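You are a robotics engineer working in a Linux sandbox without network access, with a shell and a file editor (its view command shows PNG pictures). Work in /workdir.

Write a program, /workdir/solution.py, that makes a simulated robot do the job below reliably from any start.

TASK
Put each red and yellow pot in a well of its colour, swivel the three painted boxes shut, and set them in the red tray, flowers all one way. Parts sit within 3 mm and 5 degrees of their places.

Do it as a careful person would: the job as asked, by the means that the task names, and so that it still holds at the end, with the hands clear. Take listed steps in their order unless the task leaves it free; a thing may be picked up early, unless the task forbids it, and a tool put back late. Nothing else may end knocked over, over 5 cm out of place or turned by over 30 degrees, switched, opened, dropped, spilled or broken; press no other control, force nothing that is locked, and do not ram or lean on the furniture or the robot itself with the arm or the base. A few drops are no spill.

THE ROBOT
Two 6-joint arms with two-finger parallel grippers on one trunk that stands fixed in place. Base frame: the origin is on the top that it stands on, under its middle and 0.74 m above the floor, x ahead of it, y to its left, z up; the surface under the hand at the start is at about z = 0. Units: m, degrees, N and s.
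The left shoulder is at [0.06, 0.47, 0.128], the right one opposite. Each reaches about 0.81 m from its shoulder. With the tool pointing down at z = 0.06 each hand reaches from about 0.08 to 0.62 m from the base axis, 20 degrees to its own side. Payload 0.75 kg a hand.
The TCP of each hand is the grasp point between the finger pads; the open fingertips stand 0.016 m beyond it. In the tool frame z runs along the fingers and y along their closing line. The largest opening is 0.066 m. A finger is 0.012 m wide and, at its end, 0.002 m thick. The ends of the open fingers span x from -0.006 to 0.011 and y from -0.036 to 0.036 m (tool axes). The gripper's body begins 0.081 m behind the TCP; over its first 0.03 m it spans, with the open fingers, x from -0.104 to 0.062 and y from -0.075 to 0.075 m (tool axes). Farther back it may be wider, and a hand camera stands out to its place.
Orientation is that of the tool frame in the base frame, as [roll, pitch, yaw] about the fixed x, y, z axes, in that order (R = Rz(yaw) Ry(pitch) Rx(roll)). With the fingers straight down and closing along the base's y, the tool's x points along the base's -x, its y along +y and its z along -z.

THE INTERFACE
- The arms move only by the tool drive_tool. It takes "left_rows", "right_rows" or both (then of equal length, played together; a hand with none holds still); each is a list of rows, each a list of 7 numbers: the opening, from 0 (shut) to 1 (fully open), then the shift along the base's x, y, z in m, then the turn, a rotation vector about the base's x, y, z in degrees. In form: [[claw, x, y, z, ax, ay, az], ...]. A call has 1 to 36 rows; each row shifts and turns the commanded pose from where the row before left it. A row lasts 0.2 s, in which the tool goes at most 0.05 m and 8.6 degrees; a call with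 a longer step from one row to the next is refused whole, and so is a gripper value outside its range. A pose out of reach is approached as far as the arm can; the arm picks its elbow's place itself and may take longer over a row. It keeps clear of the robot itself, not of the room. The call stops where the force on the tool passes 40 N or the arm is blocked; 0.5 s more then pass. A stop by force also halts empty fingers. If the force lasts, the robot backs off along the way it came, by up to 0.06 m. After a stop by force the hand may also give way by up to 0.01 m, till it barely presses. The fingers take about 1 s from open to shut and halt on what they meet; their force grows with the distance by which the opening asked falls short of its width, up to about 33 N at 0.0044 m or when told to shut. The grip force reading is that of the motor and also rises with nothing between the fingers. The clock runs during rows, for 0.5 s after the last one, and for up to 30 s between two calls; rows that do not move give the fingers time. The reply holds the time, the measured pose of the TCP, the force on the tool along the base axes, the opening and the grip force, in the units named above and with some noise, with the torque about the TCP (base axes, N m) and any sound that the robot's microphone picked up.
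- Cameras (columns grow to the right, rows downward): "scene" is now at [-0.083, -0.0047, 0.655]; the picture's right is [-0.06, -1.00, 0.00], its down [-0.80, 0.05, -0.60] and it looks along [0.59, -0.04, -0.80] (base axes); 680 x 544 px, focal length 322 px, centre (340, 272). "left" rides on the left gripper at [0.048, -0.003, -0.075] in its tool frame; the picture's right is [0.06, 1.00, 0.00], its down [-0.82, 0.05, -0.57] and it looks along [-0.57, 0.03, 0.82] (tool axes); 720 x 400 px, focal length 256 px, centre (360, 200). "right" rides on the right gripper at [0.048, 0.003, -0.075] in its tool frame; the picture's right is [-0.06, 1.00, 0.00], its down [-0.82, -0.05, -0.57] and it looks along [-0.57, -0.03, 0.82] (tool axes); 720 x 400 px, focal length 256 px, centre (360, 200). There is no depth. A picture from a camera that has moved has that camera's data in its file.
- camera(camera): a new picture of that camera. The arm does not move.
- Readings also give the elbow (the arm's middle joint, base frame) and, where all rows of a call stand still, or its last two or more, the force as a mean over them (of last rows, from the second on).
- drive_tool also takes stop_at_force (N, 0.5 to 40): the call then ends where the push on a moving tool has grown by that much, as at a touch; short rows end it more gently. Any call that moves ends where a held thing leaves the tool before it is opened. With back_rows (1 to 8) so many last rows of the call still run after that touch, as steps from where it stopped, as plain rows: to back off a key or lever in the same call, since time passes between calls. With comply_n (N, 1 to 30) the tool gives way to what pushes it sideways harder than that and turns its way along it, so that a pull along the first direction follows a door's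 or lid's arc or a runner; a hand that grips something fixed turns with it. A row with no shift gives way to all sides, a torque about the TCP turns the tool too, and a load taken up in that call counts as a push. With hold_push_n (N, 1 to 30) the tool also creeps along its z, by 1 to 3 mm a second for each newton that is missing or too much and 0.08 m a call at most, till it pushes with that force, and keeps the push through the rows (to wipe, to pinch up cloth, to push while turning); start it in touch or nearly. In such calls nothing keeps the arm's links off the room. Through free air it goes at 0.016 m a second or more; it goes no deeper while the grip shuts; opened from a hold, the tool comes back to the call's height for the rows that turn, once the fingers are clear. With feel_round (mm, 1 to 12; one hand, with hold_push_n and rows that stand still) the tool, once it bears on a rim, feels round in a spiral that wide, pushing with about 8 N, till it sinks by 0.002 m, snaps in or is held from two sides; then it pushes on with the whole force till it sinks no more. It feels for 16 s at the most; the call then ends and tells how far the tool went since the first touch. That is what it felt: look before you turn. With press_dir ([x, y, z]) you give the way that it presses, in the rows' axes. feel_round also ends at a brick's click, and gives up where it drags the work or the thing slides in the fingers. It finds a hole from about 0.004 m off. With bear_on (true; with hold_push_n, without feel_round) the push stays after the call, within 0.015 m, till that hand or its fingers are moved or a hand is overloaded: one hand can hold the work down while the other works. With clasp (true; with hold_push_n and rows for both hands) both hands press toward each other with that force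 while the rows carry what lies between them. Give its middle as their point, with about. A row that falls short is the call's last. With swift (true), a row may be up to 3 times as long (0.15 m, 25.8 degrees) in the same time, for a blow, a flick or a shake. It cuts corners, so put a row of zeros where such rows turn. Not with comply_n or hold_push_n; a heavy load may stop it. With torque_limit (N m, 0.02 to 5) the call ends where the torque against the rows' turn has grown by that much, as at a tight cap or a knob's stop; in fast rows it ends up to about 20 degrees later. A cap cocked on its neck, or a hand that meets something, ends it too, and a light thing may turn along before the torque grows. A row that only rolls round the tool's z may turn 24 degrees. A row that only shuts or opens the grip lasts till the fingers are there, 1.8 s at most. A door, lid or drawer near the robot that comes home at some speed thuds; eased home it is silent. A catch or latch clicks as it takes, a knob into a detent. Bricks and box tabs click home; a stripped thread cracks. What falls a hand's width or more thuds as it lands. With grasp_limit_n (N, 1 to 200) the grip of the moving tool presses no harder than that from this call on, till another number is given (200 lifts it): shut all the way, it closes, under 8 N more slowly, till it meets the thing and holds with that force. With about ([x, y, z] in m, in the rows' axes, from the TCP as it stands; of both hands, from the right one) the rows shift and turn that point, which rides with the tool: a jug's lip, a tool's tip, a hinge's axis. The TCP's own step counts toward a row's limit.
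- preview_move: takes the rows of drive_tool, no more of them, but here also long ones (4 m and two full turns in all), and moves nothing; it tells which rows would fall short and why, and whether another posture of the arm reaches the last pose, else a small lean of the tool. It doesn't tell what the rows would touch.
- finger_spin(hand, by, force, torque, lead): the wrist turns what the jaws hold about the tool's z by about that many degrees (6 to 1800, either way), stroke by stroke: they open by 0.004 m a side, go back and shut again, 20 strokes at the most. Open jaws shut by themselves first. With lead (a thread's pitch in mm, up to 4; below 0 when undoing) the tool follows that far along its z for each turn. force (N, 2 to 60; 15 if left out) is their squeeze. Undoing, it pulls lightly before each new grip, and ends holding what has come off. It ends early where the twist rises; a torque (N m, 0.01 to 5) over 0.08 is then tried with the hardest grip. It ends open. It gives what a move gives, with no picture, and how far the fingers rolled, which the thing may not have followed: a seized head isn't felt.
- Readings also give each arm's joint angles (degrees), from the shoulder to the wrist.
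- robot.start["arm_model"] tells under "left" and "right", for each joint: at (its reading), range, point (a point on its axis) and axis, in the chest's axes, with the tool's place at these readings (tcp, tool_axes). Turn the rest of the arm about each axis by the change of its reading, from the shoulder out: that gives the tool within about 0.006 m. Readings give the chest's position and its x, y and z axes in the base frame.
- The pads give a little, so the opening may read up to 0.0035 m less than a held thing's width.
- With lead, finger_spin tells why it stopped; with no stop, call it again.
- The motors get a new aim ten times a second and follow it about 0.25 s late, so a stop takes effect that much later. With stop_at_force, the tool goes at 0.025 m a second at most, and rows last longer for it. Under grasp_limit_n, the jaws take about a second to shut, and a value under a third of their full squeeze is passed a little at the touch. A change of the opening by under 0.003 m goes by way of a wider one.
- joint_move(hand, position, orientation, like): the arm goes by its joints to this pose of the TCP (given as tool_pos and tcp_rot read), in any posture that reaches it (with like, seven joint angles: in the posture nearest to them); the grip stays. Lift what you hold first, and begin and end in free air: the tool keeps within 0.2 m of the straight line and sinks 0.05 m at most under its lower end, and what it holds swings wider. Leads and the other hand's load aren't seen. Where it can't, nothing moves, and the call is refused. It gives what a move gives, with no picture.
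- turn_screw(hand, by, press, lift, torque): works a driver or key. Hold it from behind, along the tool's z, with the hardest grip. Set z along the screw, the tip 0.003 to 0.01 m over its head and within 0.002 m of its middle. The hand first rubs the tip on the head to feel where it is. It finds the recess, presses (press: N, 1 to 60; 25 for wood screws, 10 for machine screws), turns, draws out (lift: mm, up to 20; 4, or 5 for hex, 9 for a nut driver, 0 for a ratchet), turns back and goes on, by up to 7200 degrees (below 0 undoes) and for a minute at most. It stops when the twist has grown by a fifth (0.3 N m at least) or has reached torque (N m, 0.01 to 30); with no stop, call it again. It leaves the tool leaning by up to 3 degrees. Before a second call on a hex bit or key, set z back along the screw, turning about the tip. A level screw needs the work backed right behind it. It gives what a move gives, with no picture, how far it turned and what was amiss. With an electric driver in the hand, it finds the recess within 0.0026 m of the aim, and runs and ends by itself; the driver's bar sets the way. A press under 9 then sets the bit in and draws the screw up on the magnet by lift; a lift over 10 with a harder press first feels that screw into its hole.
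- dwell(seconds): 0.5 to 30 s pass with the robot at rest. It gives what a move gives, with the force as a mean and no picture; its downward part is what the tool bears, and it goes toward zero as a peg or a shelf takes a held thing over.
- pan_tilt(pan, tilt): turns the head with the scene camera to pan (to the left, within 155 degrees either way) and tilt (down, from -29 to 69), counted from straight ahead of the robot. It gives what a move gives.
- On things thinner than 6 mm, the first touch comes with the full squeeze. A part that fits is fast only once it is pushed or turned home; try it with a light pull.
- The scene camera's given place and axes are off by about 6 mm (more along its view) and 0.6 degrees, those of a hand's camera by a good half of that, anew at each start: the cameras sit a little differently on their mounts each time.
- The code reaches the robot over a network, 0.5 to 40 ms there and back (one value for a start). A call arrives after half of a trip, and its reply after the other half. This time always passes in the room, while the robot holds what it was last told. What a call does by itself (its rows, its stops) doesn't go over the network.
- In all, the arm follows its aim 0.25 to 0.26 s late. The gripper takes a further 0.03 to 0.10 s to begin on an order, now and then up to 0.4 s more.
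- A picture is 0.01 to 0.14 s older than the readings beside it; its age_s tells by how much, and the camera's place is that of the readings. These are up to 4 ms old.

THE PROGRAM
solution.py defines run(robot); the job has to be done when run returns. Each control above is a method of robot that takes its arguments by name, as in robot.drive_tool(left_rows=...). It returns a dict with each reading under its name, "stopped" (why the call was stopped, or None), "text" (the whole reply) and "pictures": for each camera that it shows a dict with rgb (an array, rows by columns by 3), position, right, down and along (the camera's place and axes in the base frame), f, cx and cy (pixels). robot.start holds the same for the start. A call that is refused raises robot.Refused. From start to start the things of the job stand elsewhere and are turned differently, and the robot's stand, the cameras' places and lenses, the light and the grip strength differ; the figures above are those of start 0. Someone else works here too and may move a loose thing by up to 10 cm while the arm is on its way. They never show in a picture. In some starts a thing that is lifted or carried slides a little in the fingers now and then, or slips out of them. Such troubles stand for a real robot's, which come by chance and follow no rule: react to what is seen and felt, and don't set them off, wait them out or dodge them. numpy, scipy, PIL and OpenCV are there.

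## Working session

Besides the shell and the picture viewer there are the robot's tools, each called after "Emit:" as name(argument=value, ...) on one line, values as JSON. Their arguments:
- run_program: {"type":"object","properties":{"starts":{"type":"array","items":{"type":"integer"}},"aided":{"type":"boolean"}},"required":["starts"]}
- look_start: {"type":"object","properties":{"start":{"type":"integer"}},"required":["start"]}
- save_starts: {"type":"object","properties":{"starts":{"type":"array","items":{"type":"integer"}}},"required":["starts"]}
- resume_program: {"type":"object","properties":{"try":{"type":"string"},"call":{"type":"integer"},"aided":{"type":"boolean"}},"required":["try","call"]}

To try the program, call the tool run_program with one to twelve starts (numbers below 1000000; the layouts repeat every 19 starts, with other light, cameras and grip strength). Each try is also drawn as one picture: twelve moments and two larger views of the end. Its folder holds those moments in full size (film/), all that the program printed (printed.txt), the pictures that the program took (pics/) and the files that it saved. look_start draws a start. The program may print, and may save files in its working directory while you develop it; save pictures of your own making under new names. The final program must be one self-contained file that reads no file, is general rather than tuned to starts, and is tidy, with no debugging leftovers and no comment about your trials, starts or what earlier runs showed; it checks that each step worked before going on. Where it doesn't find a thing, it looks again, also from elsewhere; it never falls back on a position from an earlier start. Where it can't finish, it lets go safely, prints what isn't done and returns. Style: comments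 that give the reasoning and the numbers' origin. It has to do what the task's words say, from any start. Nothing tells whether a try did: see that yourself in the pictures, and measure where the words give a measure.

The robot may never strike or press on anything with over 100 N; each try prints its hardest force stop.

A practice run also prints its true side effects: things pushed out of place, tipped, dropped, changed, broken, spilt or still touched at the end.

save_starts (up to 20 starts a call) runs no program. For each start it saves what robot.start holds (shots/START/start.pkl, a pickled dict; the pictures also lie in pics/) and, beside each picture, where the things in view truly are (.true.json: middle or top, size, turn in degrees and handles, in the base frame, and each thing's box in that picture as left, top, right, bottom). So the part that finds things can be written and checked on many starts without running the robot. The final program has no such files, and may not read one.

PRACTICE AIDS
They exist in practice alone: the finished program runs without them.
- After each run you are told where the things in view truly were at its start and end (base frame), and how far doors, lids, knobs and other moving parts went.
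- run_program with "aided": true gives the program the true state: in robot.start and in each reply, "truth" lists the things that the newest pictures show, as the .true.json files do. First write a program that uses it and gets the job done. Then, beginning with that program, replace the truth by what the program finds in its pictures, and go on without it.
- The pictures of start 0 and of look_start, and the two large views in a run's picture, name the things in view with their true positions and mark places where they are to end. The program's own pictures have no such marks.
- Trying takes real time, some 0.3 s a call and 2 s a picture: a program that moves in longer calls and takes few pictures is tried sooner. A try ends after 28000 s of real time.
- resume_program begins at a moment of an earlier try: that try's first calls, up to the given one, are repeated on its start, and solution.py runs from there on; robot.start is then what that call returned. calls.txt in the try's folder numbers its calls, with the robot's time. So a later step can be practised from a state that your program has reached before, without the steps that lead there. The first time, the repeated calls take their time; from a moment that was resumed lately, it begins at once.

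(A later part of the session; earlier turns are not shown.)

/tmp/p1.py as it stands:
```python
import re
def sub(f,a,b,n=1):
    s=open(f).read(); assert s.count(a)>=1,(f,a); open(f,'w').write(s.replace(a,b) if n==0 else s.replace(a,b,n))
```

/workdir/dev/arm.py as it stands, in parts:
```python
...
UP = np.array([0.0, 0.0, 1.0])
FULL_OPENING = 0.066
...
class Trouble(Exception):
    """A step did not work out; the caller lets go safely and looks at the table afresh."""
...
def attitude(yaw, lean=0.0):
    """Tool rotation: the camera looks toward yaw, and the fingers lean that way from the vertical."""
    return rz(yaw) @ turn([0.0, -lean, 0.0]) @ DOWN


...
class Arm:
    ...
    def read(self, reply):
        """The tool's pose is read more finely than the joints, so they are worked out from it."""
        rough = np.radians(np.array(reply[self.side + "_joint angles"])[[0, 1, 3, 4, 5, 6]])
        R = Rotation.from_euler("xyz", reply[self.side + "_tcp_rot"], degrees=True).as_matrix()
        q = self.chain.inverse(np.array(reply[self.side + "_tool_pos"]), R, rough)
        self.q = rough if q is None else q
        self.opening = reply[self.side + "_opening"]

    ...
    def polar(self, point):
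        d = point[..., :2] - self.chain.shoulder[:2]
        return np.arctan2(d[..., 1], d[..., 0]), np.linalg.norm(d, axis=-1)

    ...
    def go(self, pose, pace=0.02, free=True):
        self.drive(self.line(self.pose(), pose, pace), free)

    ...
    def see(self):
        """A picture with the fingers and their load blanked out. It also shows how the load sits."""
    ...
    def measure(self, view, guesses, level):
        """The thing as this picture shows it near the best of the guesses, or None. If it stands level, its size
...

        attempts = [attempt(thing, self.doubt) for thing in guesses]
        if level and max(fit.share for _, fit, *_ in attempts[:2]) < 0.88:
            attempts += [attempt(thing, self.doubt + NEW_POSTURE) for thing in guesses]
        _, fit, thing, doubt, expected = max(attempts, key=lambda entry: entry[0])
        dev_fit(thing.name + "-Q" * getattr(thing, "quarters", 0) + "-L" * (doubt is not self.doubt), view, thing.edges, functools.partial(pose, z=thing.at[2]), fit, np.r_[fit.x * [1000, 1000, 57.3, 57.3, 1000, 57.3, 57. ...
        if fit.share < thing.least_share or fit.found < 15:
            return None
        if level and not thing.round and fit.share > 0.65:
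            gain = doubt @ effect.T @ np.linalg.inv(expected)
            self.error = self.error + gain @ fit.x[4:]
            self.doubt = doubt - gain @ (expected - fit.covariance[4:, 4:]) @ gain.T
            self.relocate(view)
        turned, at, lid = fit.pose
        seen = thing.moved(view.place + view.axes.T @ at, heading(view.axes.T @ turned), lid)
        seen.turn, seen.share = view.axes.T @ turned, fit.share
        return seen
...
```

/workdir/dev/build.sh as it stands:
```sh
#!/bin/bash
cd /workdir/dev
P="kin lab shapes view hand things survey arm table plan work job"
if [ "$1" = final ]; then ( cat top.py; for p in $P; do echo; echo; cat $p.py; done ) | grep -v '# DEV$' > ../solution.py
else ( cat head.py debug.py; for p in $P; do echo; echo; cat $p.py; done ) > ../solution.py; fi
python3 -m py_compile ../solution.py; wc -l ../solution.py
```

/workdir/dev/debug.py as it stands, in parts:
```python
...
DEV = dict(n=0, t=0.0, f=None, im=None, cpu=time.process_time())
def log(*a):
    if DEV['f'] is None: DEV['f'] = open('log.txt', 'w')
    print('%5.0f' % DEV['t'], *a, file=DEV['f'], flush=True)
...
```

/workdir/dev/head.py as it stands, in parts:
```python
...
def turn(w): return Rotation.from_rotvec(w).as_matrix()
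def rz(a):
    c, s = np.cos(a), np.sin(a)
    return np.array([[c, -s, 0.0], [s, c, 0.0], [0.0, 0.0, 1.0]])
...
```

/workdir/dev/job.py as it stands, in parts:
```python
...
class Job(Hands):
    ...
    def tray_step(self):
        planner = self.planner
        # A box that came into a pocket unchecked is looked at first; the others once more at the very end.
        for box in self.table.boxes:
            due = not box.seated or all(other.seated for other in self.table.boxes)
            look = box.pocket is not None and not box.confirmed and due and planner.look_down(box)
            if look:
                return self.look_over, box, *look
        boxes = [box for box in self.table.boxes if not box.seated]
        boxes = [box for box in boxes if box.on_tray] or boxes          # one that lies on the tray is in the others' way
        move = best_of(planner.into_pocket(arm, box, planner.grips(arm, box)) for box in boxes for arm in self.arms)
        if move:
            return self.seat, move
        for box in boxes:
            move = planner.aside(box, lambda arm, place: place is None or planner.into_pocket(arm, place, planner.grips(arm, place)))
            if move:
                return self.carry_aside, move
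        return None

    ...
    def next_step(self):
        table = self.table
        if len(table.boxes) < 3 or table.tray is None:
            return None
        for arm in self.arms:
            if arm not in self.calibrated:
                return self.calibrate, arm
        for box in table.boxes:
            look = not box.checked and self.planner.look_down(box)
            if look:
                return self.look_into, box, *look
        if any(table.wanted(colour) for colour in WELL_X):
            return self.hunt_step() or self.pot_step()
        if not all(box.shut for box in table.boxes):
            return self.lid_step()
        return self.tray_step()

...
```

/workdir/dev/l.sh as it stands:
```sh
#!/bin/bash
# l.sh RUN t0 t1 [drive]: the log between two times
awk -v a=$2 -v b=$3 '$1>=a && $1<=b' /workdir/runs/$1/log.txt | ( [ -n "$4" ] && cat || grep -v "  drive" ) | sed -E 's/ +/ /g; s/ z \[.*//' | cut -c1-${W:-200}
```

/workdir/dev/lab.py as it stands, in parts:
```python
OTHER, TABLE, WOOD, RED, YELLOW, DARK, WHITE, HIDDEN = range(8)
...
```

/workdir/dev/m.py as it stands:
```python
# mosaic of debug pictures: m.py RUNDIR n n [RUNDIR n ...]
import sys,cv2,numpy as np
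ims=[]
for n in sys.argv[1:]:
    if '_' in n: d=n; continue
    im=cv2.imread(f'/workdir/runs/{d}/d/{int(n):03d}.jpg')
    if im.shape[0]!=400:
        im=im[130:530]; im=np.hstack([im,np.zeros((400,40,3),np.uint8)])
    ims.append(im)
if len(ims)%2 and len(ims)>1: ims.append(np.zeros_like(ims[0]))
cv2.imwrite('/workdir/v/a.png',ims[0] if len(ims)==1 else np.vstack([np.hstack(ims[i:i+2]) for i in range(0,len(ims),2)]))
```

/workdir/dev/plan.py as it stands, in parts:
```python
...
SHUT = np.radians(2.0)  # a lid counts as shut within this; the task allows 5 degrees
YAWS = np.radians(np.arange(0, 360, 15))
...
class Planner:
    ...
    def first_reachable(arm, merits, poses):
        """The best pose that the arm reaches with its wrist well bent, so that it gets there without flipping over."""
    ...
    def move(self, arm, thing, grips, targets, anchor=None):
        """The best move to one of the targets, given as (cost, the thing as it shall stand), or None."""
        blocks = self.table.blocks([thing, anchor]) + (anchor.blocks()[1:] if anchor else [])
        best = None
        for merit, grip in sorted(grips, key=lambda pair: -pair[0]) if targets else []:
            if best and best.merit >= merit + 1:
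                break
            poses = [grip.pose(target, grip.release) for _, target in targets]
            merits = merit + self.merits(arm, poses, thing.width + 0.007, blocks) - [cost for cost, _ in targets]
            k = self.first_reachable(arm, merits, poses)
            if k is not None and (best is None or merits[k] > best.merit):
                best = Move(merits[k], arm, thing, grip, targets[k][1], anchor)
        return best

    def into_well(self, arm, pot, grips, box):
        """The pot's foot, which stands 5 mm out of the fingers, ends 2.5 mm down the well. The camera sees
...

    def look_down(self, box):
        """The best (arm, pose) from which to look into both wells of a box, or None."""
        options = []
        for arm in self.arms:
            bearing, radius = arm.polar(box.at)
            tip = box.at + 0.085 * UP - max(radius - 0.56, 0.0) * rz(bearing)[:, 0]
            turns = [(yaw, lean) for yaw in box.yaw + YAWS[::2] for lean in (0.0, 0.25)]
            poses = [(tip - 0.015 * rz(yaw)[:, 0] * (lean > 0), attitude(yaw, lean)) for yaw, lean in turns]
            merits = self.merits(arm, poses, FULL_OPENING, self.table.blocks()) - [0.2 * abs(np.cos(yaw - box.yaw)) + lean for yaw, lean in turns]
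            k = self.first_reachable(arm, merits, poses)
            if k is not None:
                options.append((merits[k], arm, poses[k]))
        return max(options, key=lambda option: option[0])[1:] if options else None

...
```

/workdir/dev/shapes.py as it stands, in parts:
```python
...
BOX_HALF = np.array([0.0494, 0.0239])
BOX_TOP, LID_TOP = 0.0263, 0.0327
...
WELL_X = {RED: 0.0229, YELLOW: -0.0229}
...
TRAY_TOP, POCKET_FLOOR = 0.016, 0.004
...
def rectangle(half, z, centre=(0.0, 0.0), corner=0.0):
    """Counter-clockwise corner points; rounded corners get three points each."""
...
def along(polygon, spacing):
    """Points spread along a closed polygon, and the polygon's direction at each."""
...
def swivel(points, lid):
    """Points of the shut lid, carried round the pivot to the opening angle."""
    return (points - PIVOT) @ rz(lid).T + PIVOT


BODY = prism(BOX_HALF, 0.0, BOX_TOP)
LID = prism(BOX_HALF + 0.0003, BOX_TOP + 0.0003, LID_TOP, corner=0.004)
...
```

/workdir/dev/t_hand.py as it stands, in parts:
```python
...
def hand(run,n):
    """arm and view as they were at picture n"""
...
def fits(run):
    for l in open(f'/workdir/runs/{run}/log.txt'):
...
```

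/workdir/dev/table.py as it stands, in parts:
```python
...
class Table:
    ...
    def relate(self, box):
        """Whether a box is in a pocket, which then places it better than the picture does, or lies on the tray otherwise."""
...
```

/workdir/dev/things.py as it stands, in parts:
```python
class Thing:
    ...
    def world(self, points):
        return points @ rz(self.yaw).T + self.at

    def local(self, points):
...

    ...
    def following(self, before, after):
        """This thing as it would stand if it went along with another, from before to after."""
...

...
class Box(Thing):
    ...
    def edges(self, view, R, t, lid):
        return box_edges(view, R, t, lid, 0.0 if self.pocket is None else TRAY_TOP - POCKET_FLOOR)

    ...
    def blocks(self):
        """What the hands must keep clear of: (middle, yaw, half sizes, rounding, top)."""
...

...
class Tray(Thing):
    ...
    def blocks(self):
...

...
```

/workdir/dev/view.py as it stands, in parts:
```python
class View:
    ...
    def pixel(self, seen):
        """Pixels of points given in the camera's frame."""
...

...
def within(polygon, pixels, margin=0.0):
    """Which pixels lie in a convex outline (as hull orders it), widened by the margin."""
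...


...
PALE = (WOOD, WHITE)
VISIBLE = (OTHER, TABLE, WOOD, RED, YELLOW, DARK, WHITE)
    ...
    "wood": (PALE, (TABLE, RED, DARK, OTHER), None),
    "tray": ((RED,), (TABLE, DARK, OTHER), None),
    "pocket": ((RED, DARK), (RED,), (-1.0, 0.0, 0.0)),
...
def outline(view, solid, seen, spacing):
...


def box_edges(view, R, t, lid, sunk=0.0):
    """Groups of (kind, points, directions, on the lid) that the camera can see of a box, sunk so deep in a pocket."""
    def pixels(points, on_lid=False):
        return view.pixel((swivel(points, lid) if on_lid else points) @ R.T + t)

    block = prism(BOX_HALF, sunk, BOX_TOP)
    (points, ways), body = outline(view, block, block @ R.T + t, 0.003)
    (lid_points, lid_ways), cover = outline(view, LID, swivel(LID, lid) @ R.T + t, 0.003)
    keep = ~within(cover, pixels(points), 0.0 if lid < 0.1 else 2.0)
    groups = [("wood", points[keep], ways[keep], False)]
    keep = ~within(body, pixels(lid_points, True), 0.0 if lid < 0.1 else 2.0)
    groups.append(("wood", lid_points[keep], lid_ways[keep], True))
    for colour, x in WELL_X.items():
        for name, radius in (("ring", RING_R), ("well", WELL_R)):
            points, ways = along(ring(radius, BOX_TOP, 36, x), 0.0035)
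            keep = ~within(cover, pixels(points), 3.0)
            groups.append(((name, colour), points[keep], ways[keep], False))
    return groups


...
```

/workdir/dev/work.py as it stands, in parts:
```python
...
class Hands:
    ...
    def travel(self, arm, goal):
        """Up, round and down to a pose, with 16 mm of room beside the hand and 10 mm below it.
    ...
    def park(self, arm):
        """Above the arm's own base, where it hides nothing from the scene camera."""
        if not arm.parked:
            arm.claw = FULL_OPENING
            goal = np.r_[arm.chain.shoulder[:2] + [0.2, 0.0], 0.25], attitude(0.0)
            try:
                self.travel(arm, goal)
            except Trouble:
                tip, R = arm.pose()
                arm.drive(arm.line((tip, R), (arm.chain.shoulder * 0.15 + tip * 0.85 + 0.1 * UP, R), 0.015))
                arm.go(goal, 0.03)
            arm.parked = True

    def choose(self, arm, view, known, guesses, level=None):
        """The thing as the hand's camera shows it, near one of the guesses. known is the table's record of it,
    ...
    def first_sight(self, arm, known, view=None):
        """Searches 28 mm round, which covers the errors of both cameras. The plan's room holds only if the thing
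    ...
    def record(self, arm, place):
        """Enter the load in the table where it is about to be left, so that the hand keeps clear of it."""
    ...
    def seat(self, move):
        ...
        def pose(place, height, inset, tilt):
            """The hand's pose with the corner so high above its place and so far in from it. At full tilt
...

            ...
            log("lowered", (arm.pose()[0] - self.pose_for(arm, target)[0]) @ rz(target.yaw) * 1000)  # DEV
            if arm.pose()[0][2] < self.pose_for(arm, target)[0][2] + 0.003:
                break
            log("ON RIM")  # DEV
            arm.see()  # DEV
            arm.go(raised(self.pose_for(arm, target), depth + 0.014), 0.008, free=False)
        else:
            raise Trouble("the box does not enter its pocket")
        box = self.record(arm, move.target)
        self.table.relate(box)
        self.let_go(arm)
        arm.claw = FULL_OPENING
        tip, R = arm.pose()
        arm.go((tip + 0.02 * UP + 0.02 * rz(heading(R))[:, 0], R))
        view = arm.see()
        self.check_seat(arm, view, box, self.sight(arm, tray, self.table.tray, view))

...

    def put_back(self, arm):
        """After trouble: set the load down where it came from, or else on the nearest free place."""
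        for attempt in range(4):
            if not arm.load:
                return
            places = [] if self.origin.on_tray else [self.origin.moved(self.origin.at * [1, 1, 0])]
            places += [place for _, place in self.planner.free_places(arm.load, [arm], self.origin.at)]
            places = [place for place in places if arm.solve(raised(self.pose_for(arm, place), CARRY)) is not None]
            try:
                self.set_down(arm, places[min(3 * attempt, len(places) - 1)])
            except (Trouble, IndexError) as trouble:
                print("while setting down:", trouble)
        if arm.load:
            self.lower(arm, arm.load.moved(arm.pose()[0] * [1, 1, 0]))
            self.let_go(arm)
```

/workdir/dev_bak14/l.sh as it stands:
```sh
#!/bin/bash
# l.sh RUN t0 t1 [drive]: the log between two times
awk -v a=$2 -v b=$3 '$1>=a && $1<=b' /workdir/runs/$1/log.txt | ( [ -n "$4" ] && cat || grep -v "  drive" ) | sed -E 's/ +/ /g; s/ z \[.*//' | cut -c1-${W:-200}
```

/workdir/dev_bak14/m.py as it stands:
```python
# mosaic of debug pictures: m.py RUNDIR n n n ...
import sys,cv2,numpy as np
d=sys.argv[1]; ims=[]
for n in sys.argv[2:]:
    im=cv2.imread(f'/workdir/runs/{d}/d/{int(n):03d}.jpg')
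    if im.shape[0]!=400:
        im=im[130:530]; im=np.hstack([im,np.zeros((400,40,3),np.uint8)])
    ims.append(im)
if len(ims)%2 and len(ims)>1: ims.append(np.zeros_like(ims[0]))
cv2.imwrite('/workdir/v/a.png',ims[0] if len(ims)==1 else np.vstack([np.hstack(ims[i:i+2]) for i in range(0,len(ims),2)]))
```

View /workdir/v/a.png

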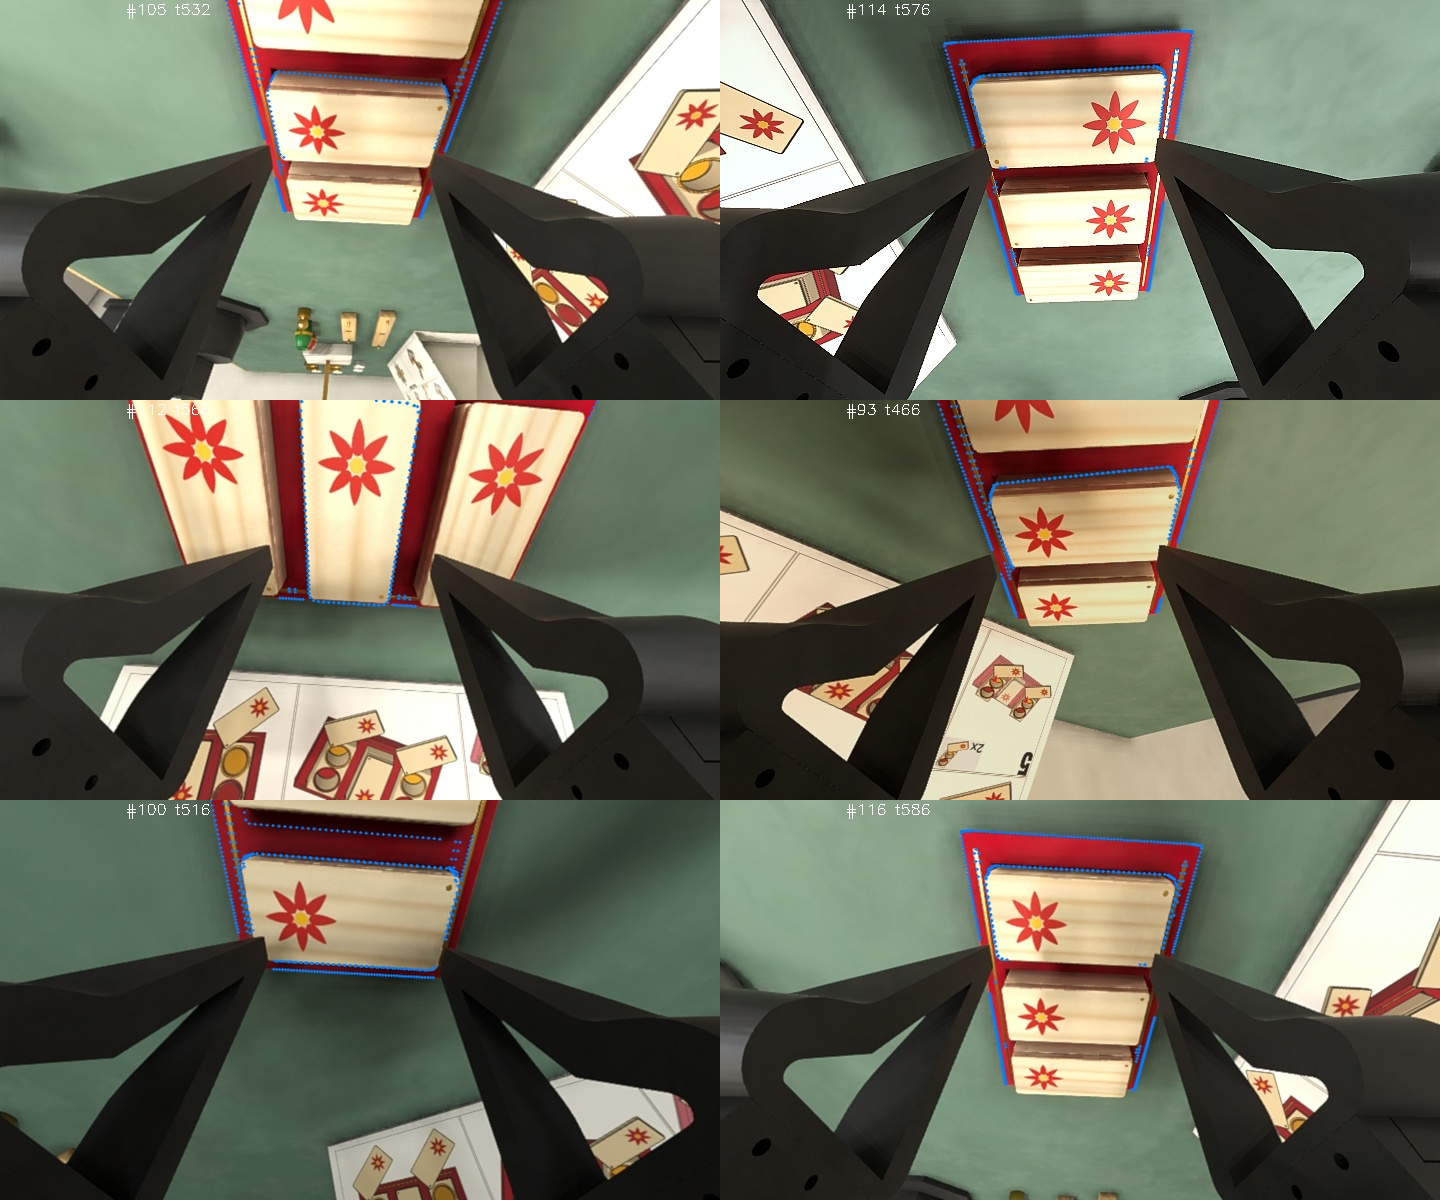

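```bash
cd /workdir/runs; ../dev/l.sh 014_start29 478 560 | grep -v travel | cut -c1-190; cd ../dev; python3 m.py 014_start29 98 99 100 101 102 103
```

```text
 482 dip [-0. 1.3 -0.2 -0.1 0. 0. ] 1.7
 482 dipped [ 0. -0. 9.8]
 482 ON RIM
 482 fit #94 hold box share 0.86 n 84 [-0. 0.3 -0.1 0.9 -0.1 0.2 0.3]
 485 fit #95 hold box share 0.91 n 89 [ 0. 0.2 -0.1 0.9 -0.1 0.2 0.6]
 485 fit #95 tray share 0.56 n 36 [192. 43.9 55. 0. 0. -0.1 0.1 0.4 0.3 0.1]
 488 dip [ 0. 1.7 -0. 0.1 -0. 0.1] 1.8
 488 dipped [-0.3 -0.5 6.9]
 489 lowered [-0.2 -0.5 -0.7]
 493 fit #96 tray share 0.56 n 40 [191.9 44.3 55.1 0. 0.1 0.1 0. 0.7 0.9 0.2]
 493 fit #96 box share 0.85 n 64 [ 136.6 83.4 -125. 0.6 1.2 -0. 0.1 2.4 0.7 2.8]
 493 fit #96 box share 0.85 n 64 [ 136.1 83.7 -125. 0.6 1.3 -0.1 0.1 2.7 1.1 2.8]
 493 seat check [2.5 2.9 3. 2.6] flat 0.85 free 0.85 [-0.4 -0.5 -1.1] [-0. 0.6]
 498 SURVEY #97 cpu 58 b(190,44,-124,l-0RYST|1.00 0.99) b(246,5,-124,l-0RYST|1.00 0.97) b(134,82,-124,l1RYST|1.00 0.98) t(190,44,56|1.00 0.54)
 498 STEP look_over [189.9 43.8] left 
 504 fit #98 tray share 0.69 n 89 [191.4 46.1 55.1 0. 0.1 0.1 0.2 0.5 0.5 0.1]
 504 offset [ 1.6 2.2 -0.1] -1.0
 504 fit #98 box-L share 0.69 n 49 [ 189.6 43. -125.1 0.9 5.5 0. -0. 0.5 0.6 0.2]
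 504 fit #98 box share 0.70 n 49 [ 191.1 44.7 -125.2 0.7 -0.7 1.1 -1.1 4.6 3.1 0.5]
 504 seat check [5.9 3.1 3.4 6.2] flat 0.69 free 0.70 [ 2.1 0.2 -0.2] [-0.2 0.9]
 510 SURVEY #99 cpu 60 b(190,44,-124,l-0RYST|1.00 0.99) b(246,5,-124,l-0RYST|1.00 0.97) b(134,82,-124,l1RYST|1.00 0.98) t(190,44,56|1.00 0.54)
 510 STEP look_over [246. 5.4] left 
 516 fit #100 tray share 0.71 n 105 [193.3 38.4 55. 0. 4.4 -0.1 -0.2 0.6 0.5 0.1]
 516 offset [ 3.3 -5.1 -0.8] -1.0
 516 fit #100 box-L share 0.63 n 59 [ 244.1 9.5 -125. -0. -11.8 -0.3 -0. 0.4 0.5 0.2]
 516 fit #100 box share 0.70 n 69 [ 247.4 2.9 -124.6 0.9 -10.2 -6.4 -3.6 2.4 1.2 0.3]
 516 seat check [ 8.5 14. 19.4 13.8] flat 0.63 free 0.70 [-4.4 -6.7 11.8] [-0. -0.]
 516 TROUBLE a box is not seen to lie shut and flat in its pocket 
 521 SURVEY #101 cpu 61 b(190,44,-124,l-0RYST|1.00 0.99) b(246,5,-124,l-0RYS|1.00 0.97) b(134,82,-124,l1RYST|1.00 0.98) t(190,44,56|1.00 0.53)
 521 STEP seat right box (246,5)->(246,5) merit 0.35 grip x14 z18 yaw 180 lean 0 open 56
 527 fit #102 box share 0.89 n 94 [ 250.5 3.9 -124.4 0.1 -0.7 -0.3 -0.2 0.7 0.5 0.3]
 527 offset [ 4.2 -1.2 0.7] -0.0
 529 fit #103 box share 0.91 n 96 [ 248.4 3.4 -123.1 -1.1 -0.2 -0.9 0.3 0.3 0.2 0.2]
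 530 fit #104 box share 0.84 n 79 [ 248.4 3.9 -123. -1.1 0.3 -0.7 0.2 0.1 0.1 0.2]
 532 gripped box 0.0468 [-0.9 0.4 0.1] [-14.9 0. 14.1]
 534 fit #105 hold box share 0.87 n 81 [ 1.2 -0.3 -0. -0.2 0.6 0. -0.1]
 534 fit #105 tray share 0.81 n 101 [191.6 40. 56.3 0. -0.6 -0.1 -0.3 0.3 0.3 0. ]
 534 offset [ 2. -3.2 0.8] 0.0
 536 fit #106 hold box share 0.91 n 85 [-0. 0. -0.1 -0.1 0.1 0. -0.1]
 536 fit #106 tray share 0.79 n 46 [190.1 42.2 56.1 0. -0.6 -0.1 0. 0.3 0.2 0.2]
 540 dip [-0. 1.3 -0. -0. -0.4 -0.1] 1.4
 540 dipped [-0.8 0. 7.9]
 541 lowered [0.5 1.4 0.7]
 546 fit #107 tray share 0.97 n 73 [190.9 42.5 55.8 0. 0. 0. -0.1 0.6 0.7 0.2]
 546 fit #107 box share 0.88 n 67 [ 247.5 5.8 -124.1 -0. 1. -0. 0. 2.4 0.6 2.8]
 546 fit #107 box share 0.87 n 66 [ 247.5 5.4 -124.1 0. 1. -0.3 -0.2 2.5 1. 2.8]
 546 seat check [2.8 3. 3.3 3.1] flat 0.88 free 0.87 [-1.2 -0.5 -0.9] [ 0.2 -0. ]
 551 SURVEY #108 cpu 64 b(190,42,-125,l-0RYST|1.00 0.99) b(134,81,-125,l1RYST|1.00 0.98) b(246,4,-125,l-0RYST|1.00 0.97) t(190,42,55|1.00 0.51)
 551 STEP look_over [190.1 42.5] left 
 557 fit #109 tray share 0.52 n 69 [190.2 45.3 54.6 0. -7.7 -0.2 -0.3 0.6 0.6 0.2]
 557 offset [-0.4 3. 7.7] -1.0
 557 fit #109 box share 0.59 n 41 [ 188.5 42.9 -125.3 1.1 0.8 0. -0. 0.5 0.5 0.2]
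 557 fit #109 box share 0.59 n 42 [ 193. 35.9 -124.4 -0.5 -0.2 -8.1 -3.8 2.1 1.5 0.3]
 557 seat check [-2.9 5. 11.2 3.2] flat 0.59 free 0.59 [ 1.7 -0.7 -0.8] [0.1 1.1]
```

View /workdir/v/a.png

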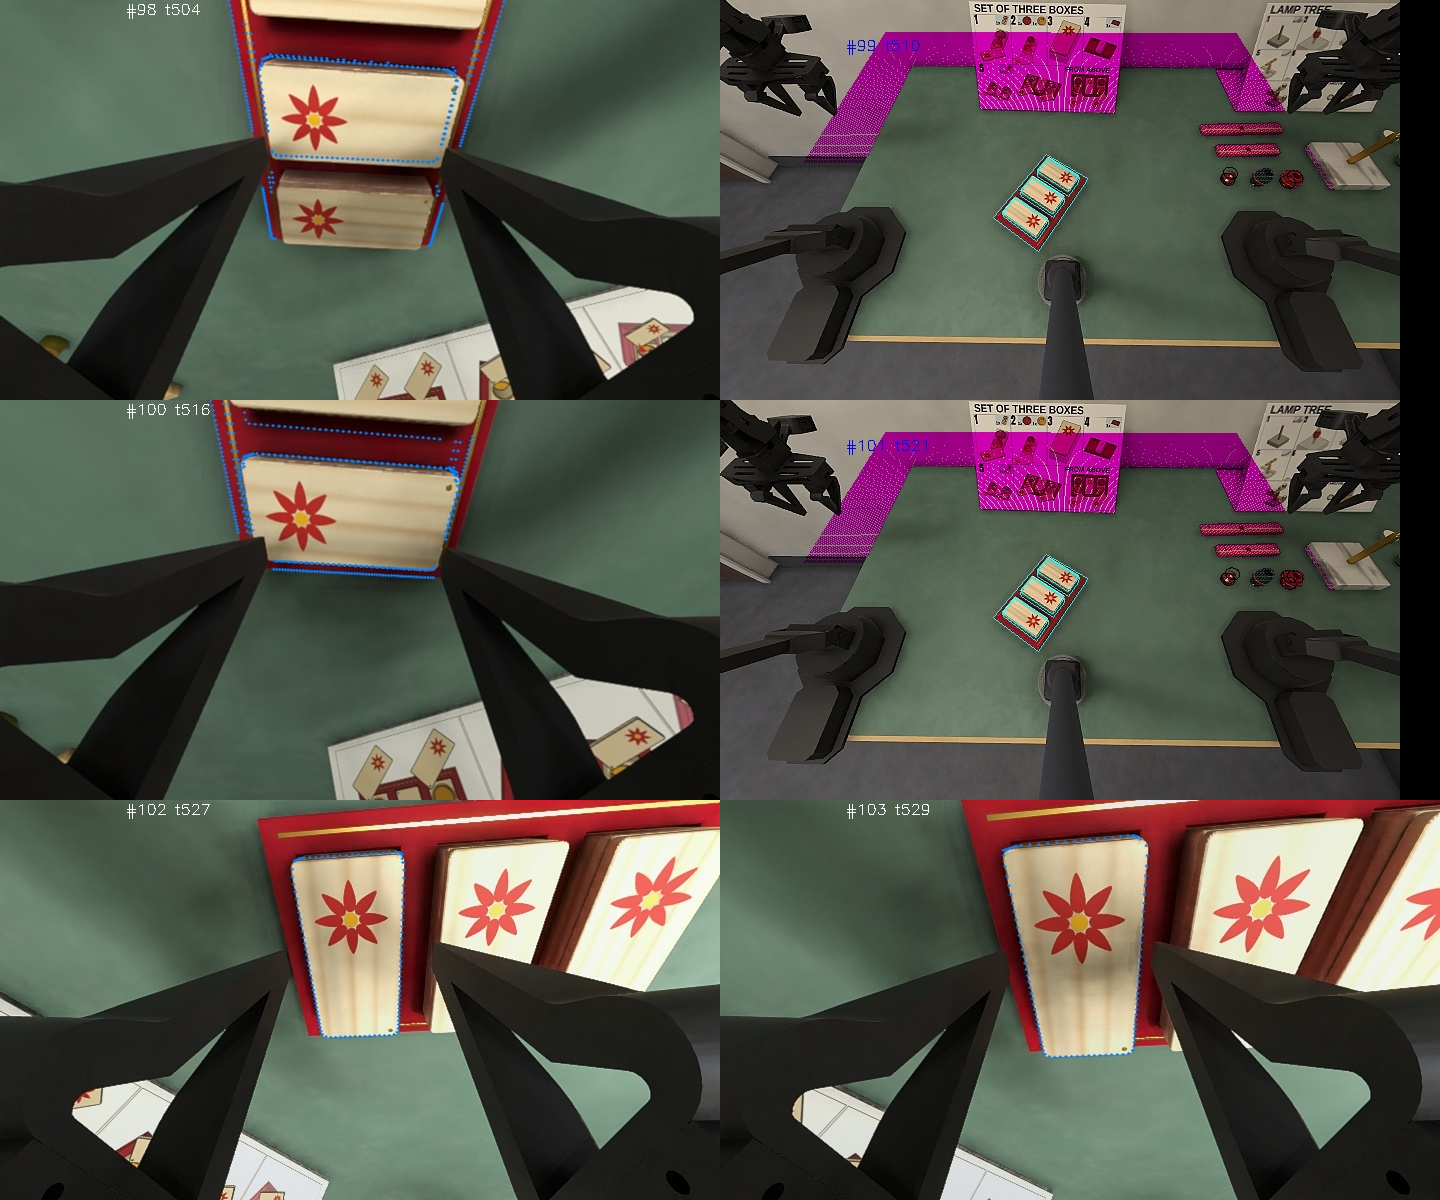

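```bash
cd /workdir/dev; cat t_hand.py lib.py; cat > /tmp/e2.py <<'EOF'
exec(open('/tmp/p1.py').read())
sub('view.py','''    "tray": ((RED,),''','''    "lid": (PALE, VISIBLE, (0.0, 1.0, 0.0)),
    "tray": ((RED,),''')
s=open('view.py').read()
a=s.index("def box_edges"); b=s.index("    for colour, x in WELL_X.items():\n        for name, radius")
s=s[:a]+'''def box_edges(view, R, t, lid, in_pocket):
    """Groups of (kind, points, directions, on the lid) that the camera can see of a box. In a pocket its
    sides are shaded and take on the tray's red, so only the top faces' edges can be relied on."""
    def pixels(points, on_lid=False):
        return view.pixel((swivel(points, lid) if on_lid else points) @ R.T + t)

    (points, ways), body = outline(view, BODY, BODY @ R.T + t, 0.003)
    (lid_points, lid_ways), cover = outline(view, LID, swivel(LID, lid) @ R.T + t, 0.003)
    if in_pocket:
        points, ways = along(BODY[BODY[:, 2] == BOX_TOP], 0.003)
        keep = ~within(cover, pixels(points), 2.0)
        groups = [("lid", points[keep], ways[keep], False), ("lid", *along(LID[LID[:, 2] == LID_TOP], 0.003), True)]
    else:
        margin = 0.0 if lid < 0.1 else 2.0
        keep, keep_lid = ~within(cover, pixels(points), margin), ~within(body, pixels(lid_points, True), margin)
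        groups = [("wood", points[keep], ways[keep], False), ("wood", lid_points[keep_lid], lid_ways[keep_lid], True)]
'''+s[b:]
open('view.py','w').write(s)
sub('things.py',"0.0 if self.pocket is None else TRAY_TOP - POCKET_FLOOR)","self.pocket is not None)")

s=open('work.py').read()
a=s.index("        arm.claw = FULL_OPENING\n        tip, R = arm.pose()\n        arm.go((tip + 0.02 * UP"); b=s.index("    def put_back")
s=s[:a]+'''
    def look_over(self, arm, pose):
        """Measure the tray and the lids in it in one picture. A seated box lies level and in the middle of
        its pocket; one that rests on the rim is 12 mm higher at some corner."""
        arm.claw = FULL_OPENING
        self.travel(arm, pose)
        view = arm.see()
        tray, top = self.first_sight(arm, self.table.tray, view), rectangle(BOX_HALF, LID_TOP)
        boxes = [box for box in self.table.boxes if box.pocket is not None]
        for box in boxes:
            expected = box.following(self.table.tray, tray)
            expected.lid, expected.yaw_spread = 0.0, 0.012      # the pocket allows 1.5 degrees either way
            seen = self.choose(arm, view, box, [expected], level=False)
            miss = (top @ seen.turn.T + seen.at - tray.at) @ tray.turn - tray.local(expected.world(top))
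            log("seat check", miss[:, 2] * 1000, miss.mean(0) * 1000, "share %.2f lid %.1f" % (seen.share, np.degrees(seen.lid)))  # DEV
            box.shut = seen.lid < 1.5 * SHUT
            box.seated = box.shut and miss[:, 2].max() < 0.006 and np.linalg.norm(miss.mean(0)[:2]) < 0.004
            box.confirmed = True
        if not all(box.seated for box in boxes):
            raise Trouble("a box is not seen to lie shut and flat in its pocket")

'''+s[b:]
s=s.replace('''        box = self.record(arm, move.target)
        self.table.relate(box)
''','''        self.table.relate(self.record(arm, move.target))
''')
open('work.py','w').write(s)

s=open('job.py').read()
a=s.index("        # A box that came into a pocket unchecked"); b=s.index("        boxes = [box for box in self.table.boxes if not box.seated]")
s=s[:a]+'''        look = any(box.pocket is not None and not box.confirmed for box in self.table.boxes) and planner.look_down(self.table.tray, 0.13)
        if look:
            return self.look_over, *look
'''+s[b:]
s=s.replace("self.planner.look_down(box)","self.planner.look_down(box, 0.085)")
open('job.py','w').write(s)

s=open('plan.py').read()
a=s.index("    def look_down"); b=s.index("            k = self.first_reachable(arm, merits, poses)\n            if k is not None:\n                options.append((merits[k], arm, poses[k]))\n        return max(options, key=lambda option: option[0])[1:] if options else None\n\n    def look_at")
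s=s[:a]+'''    def look_down(self, thing, height):
        """The best (arm, pose) with the fingertips at this height from which a box or the tray lies across
        the picture, above the fingers, or None."""
        options, across = [], np.sin if thing is self.table.tray else np.cos
        for arm in self.arms:
            bearing, radius = arm.polar(thing.at)
            tip = thing.at + height * UP - max(radius - 0.645 + height, 0.0) * rz(bearing)[:, 0]
            turns = [(yaw, lean) for yaw in thing.yaw + YAWS[::2] for lean in (0.0, 0.25)]
            poses = [(tip - (0.4 * (height - 0.085) + 0.06 * lean) * rz(yaw)[:, 0], attitude(yaw, lean)) for yaw, lean in turns]
            merits = self.merits(arm, poses, FULL_OPENING, self.table.blocks()) - [0.2 * abs(across(yaw - thing.yaw)) + lean for yaw, lean in turns]
'''+s[b:]
open('plan.py','w').write(s)
EOF
python3 /tmp/e2.py; ./build.sh
```

```text
import sys,json,os,re,glob; os.chdir('/tmp'); exec(open('/workdir/solution.py').read())
class Rb: pass
_A={}
def hand(run,n):
    """arm and view as they were at picture n"""
    r=pickle.load(open(f'/workdir/runs/{run}/d/{int(n):03d}.pkl','rb')); pic=dict(r['pic'],rgb=cv2.imdecode(r['png'],1))
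    if r['side'] not in _A:
        rb=Rb(); rb.start=pickle.load(open('/workdir/shots/0/start.pkl','rb')); _A[r['side']]=Arm(rb,r['side'])
    a=copy.copy(_A[r['side']]); a.q,a.error,a.doubt,a.opening,a.mount,a.optics=r['q'],r['error'].copy(),r['doubt'],r['opening'],r['mount'],r['optics']; a.shift=np.zeros(3)
    tip,R=a.pose(); a.shift=r['place']-(tip+R@(a.mount-TIP))
    v=View(pic,r['place'],r['axes'])
    for side in (-1,1): v.hide(v.pixel((finger_outline(a.opening,side)-a.mount)@a.optics.T),4)
    os.makedirs('d',exist_ok=True); DEV['n']=int(n); DEV['im']=np.ascontiguousarray(pic['rgb'][...,::-1]).copy(); DEV['name']='/tmp/d/%03d'%int(n)
    return a,v,r
def fits(run):
    for l in open(f'/workdir/runs/{run}/log.txt'):
        m=re.match(r'\s*\d+\s+fit #(\d+) (.*) share (\S+) n (\d+) \[(.*)\]',l)
        if m: yield int(m[1]),m[2],float(m[3]),int(m[4]),np.array(m[5].split(),float)
import os
for _f in ['head','kin','lab','shapes','view','hand','things','survey']: exec(open(f'/workdir/dev/{_f}.py').read())
np.set_printoptions(precision=2,suppress=True,linewidth=170)
def tool(r,h): return np.array(r[h+'_tool_pos']),Rotation.from_euler('xyz',r[h+'_tcp_rot'],degrees=True).as_matrix()
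def mount(r,h):
    v=View(r['pictures'][h]); p,R=tool(r,h); return R.T@(v.place-p), v.axes@R
def mosaic(ims,n,f='/workdir/v/a.png'):
    ims=list(ims)
    while len(ims)%n: ims.append(ims[0]*0)
    cv2.imwrite(f,np.vstack([np.hstack(ims[i:i+n]) for i in range(0,len(ims),n)]))
2108 ../solution.py
```

```bash
cd /workdir/dev; cat > t_seat.py <<'EOF'
exec(open('/workdir/dev/t_hand.py').read())
np.set_printoptions(precision=1,suppress=True)
for run in sys.argv[1:]:
    F=list(fits(run)); ns=[n for n in {f[0] for f in F} if sum(f[0]==n and f[1].startswith('box') for f in F)==2 and any(f[0]==n and f[1].startswith('tray') for f in F)]
    for n in sorted(ns):
        a,v,r=hand(run,n); x=[f[4] for f in F if f[0]==n and f[1].startswith('box')][0]
        b=Box([x[0]/1000,x[1]/1000,POCKET_FLOOR],x[2]/57.3,0.0); b.pocket=1; b.yaw_spread=0.012
        s=a.measure(v,[b],False)
        if s is None: print(run,n,'none'); continue
        top=rectangle(BOX_HALF,LID_TOP); print(run,n,'%.2f'%s.share,((top@s.turn.T+s.at)[:,2]-LID_TOP-POCKET_FLOOR)*1000,'lid %.1f'%np.degrees(s.lid))
EOF
python3 t_seat.py 014_start25 014_start29 014_start32 014_start20 014_start26
```

```text
014_start25 87 0.99 [ 0.2 -0.6 -0.4  0.3] lid 0.3
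014_start25 94 0.99 [ 0.  -0.1 -0.1  0.1] lid 0.1
014_start25 103 0.99 [-0.1 -0.   0.2  0.1] lid 0.2
014_start25 112 0.97 [-0.7 -0.4 -0.1 -0.4] lid 0.2
014_start25 114 0.95 [ 1.2  0.8 -0.   0.4] lid 0.1
014_start25 116 0.93 [ 4.4  3.7 -2.  -1.3] lid -0.3
014_start29 72 1.00 [-0.3 -0.1  0.  -0.1] lid -0.2
014_start29 87 0.99 [0.3 1.  1.  0.3] lid -0.2
014_start29 96 0.99 [-0.5 -0.3 -0.7 -1. ] lid 0.6
014_start29 98 0.96 [-0.6  0.3  0.3 -0.6] lid 0.7
014_start29 100 0.95 [8.1 8.2 4.  3.8] lid -0.4
014_start29 107 1.00 [0.2 0.4 0.5 0.4] lid -0.0
014_start29 109 0.96 [7.9 8.5 8.4 7.9] lid 0.6
014_start29 111 0.95 [10.9 11.5  6.9  6.3] lid 0.4
014_start32 77 0.99 [-0.5 -0.6 -0.8 -0.7] lid 0.1
014_start32 84 0.97 [-0.9 -2.  -1.8 -0.7] lid 0.0
014_start32 91 0.99 [-0.4 -0.3 -0.6 -0.7] lid -0.1
014_start32 93 0.98 [-0.9 -1.1 -1.  -0.8] lid -1.9
014_start32 100 0.99 [-0.6 -0.7 -0.8 -0.7] lid -0.2
014_start32 102 0.84 [ 4.4 -1.3  0.5  6.3] lid -1.7
014_start32 104 0.87 [1.9 1.5 2.  2.4] lid 0.7
014_start20 75 0.97 [-0.2 -0.1 -0.2 -0.3] lid -0.1
014_start20 82 1.00 [-0.3 -0.3 -0.3 -0.4] lid 0.7
014_start20 94 0.99 [-0.5 -0.1 -0.4 -0.8] lid 0.0
014_start20 96 0.98 [ 0.8  0.5 -0.4 -0.1] lid 1.3
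014_start20 98 0.96 [ 0.6  0.5 -0.1 -0. ] lid 0.8
014_start26 76 1.00 [0.5 0.8 0.6 0.3] lid 0.1
014_start26 89 0.99 [ 0.   0.1 -0.1 -0.2] lid -0.1
014_start26 96 0.95 [ 0.1  1.   0.8 -0. ] lid 0.3
014_start26 98 0.98 [-0.2  0.5  1.1  0.4] lid 0.5
014_start26 100 0.96 [-0.5  0.2  0.8  0. ] lid 0.6
```

```bash
cd /workdir/dev; cat > /tmp/e3.py <<'EOF'
exec(open('/tmp/p1.py').read())
sub('arm.py',"if level and not thing.round and fit.share > 0.65:","if level and not thing.round and fit.share > 0.65 + 20 * abs(fit.x[4]):      # a large correction needs a very good fit")
sub('work.py','''            expected = box.following(self.table.tray, tray)
''','''            box.confirmed, box.seated = True, False
            expected = box.following(self.table.tray, tray)
''')
sub('work.py','''            box.confirmed = True
        if not all''','''        if not all''')
EOF
python3 /tmp/e3.py; ./build.sh
```

```text
2108 ../solution.py
```

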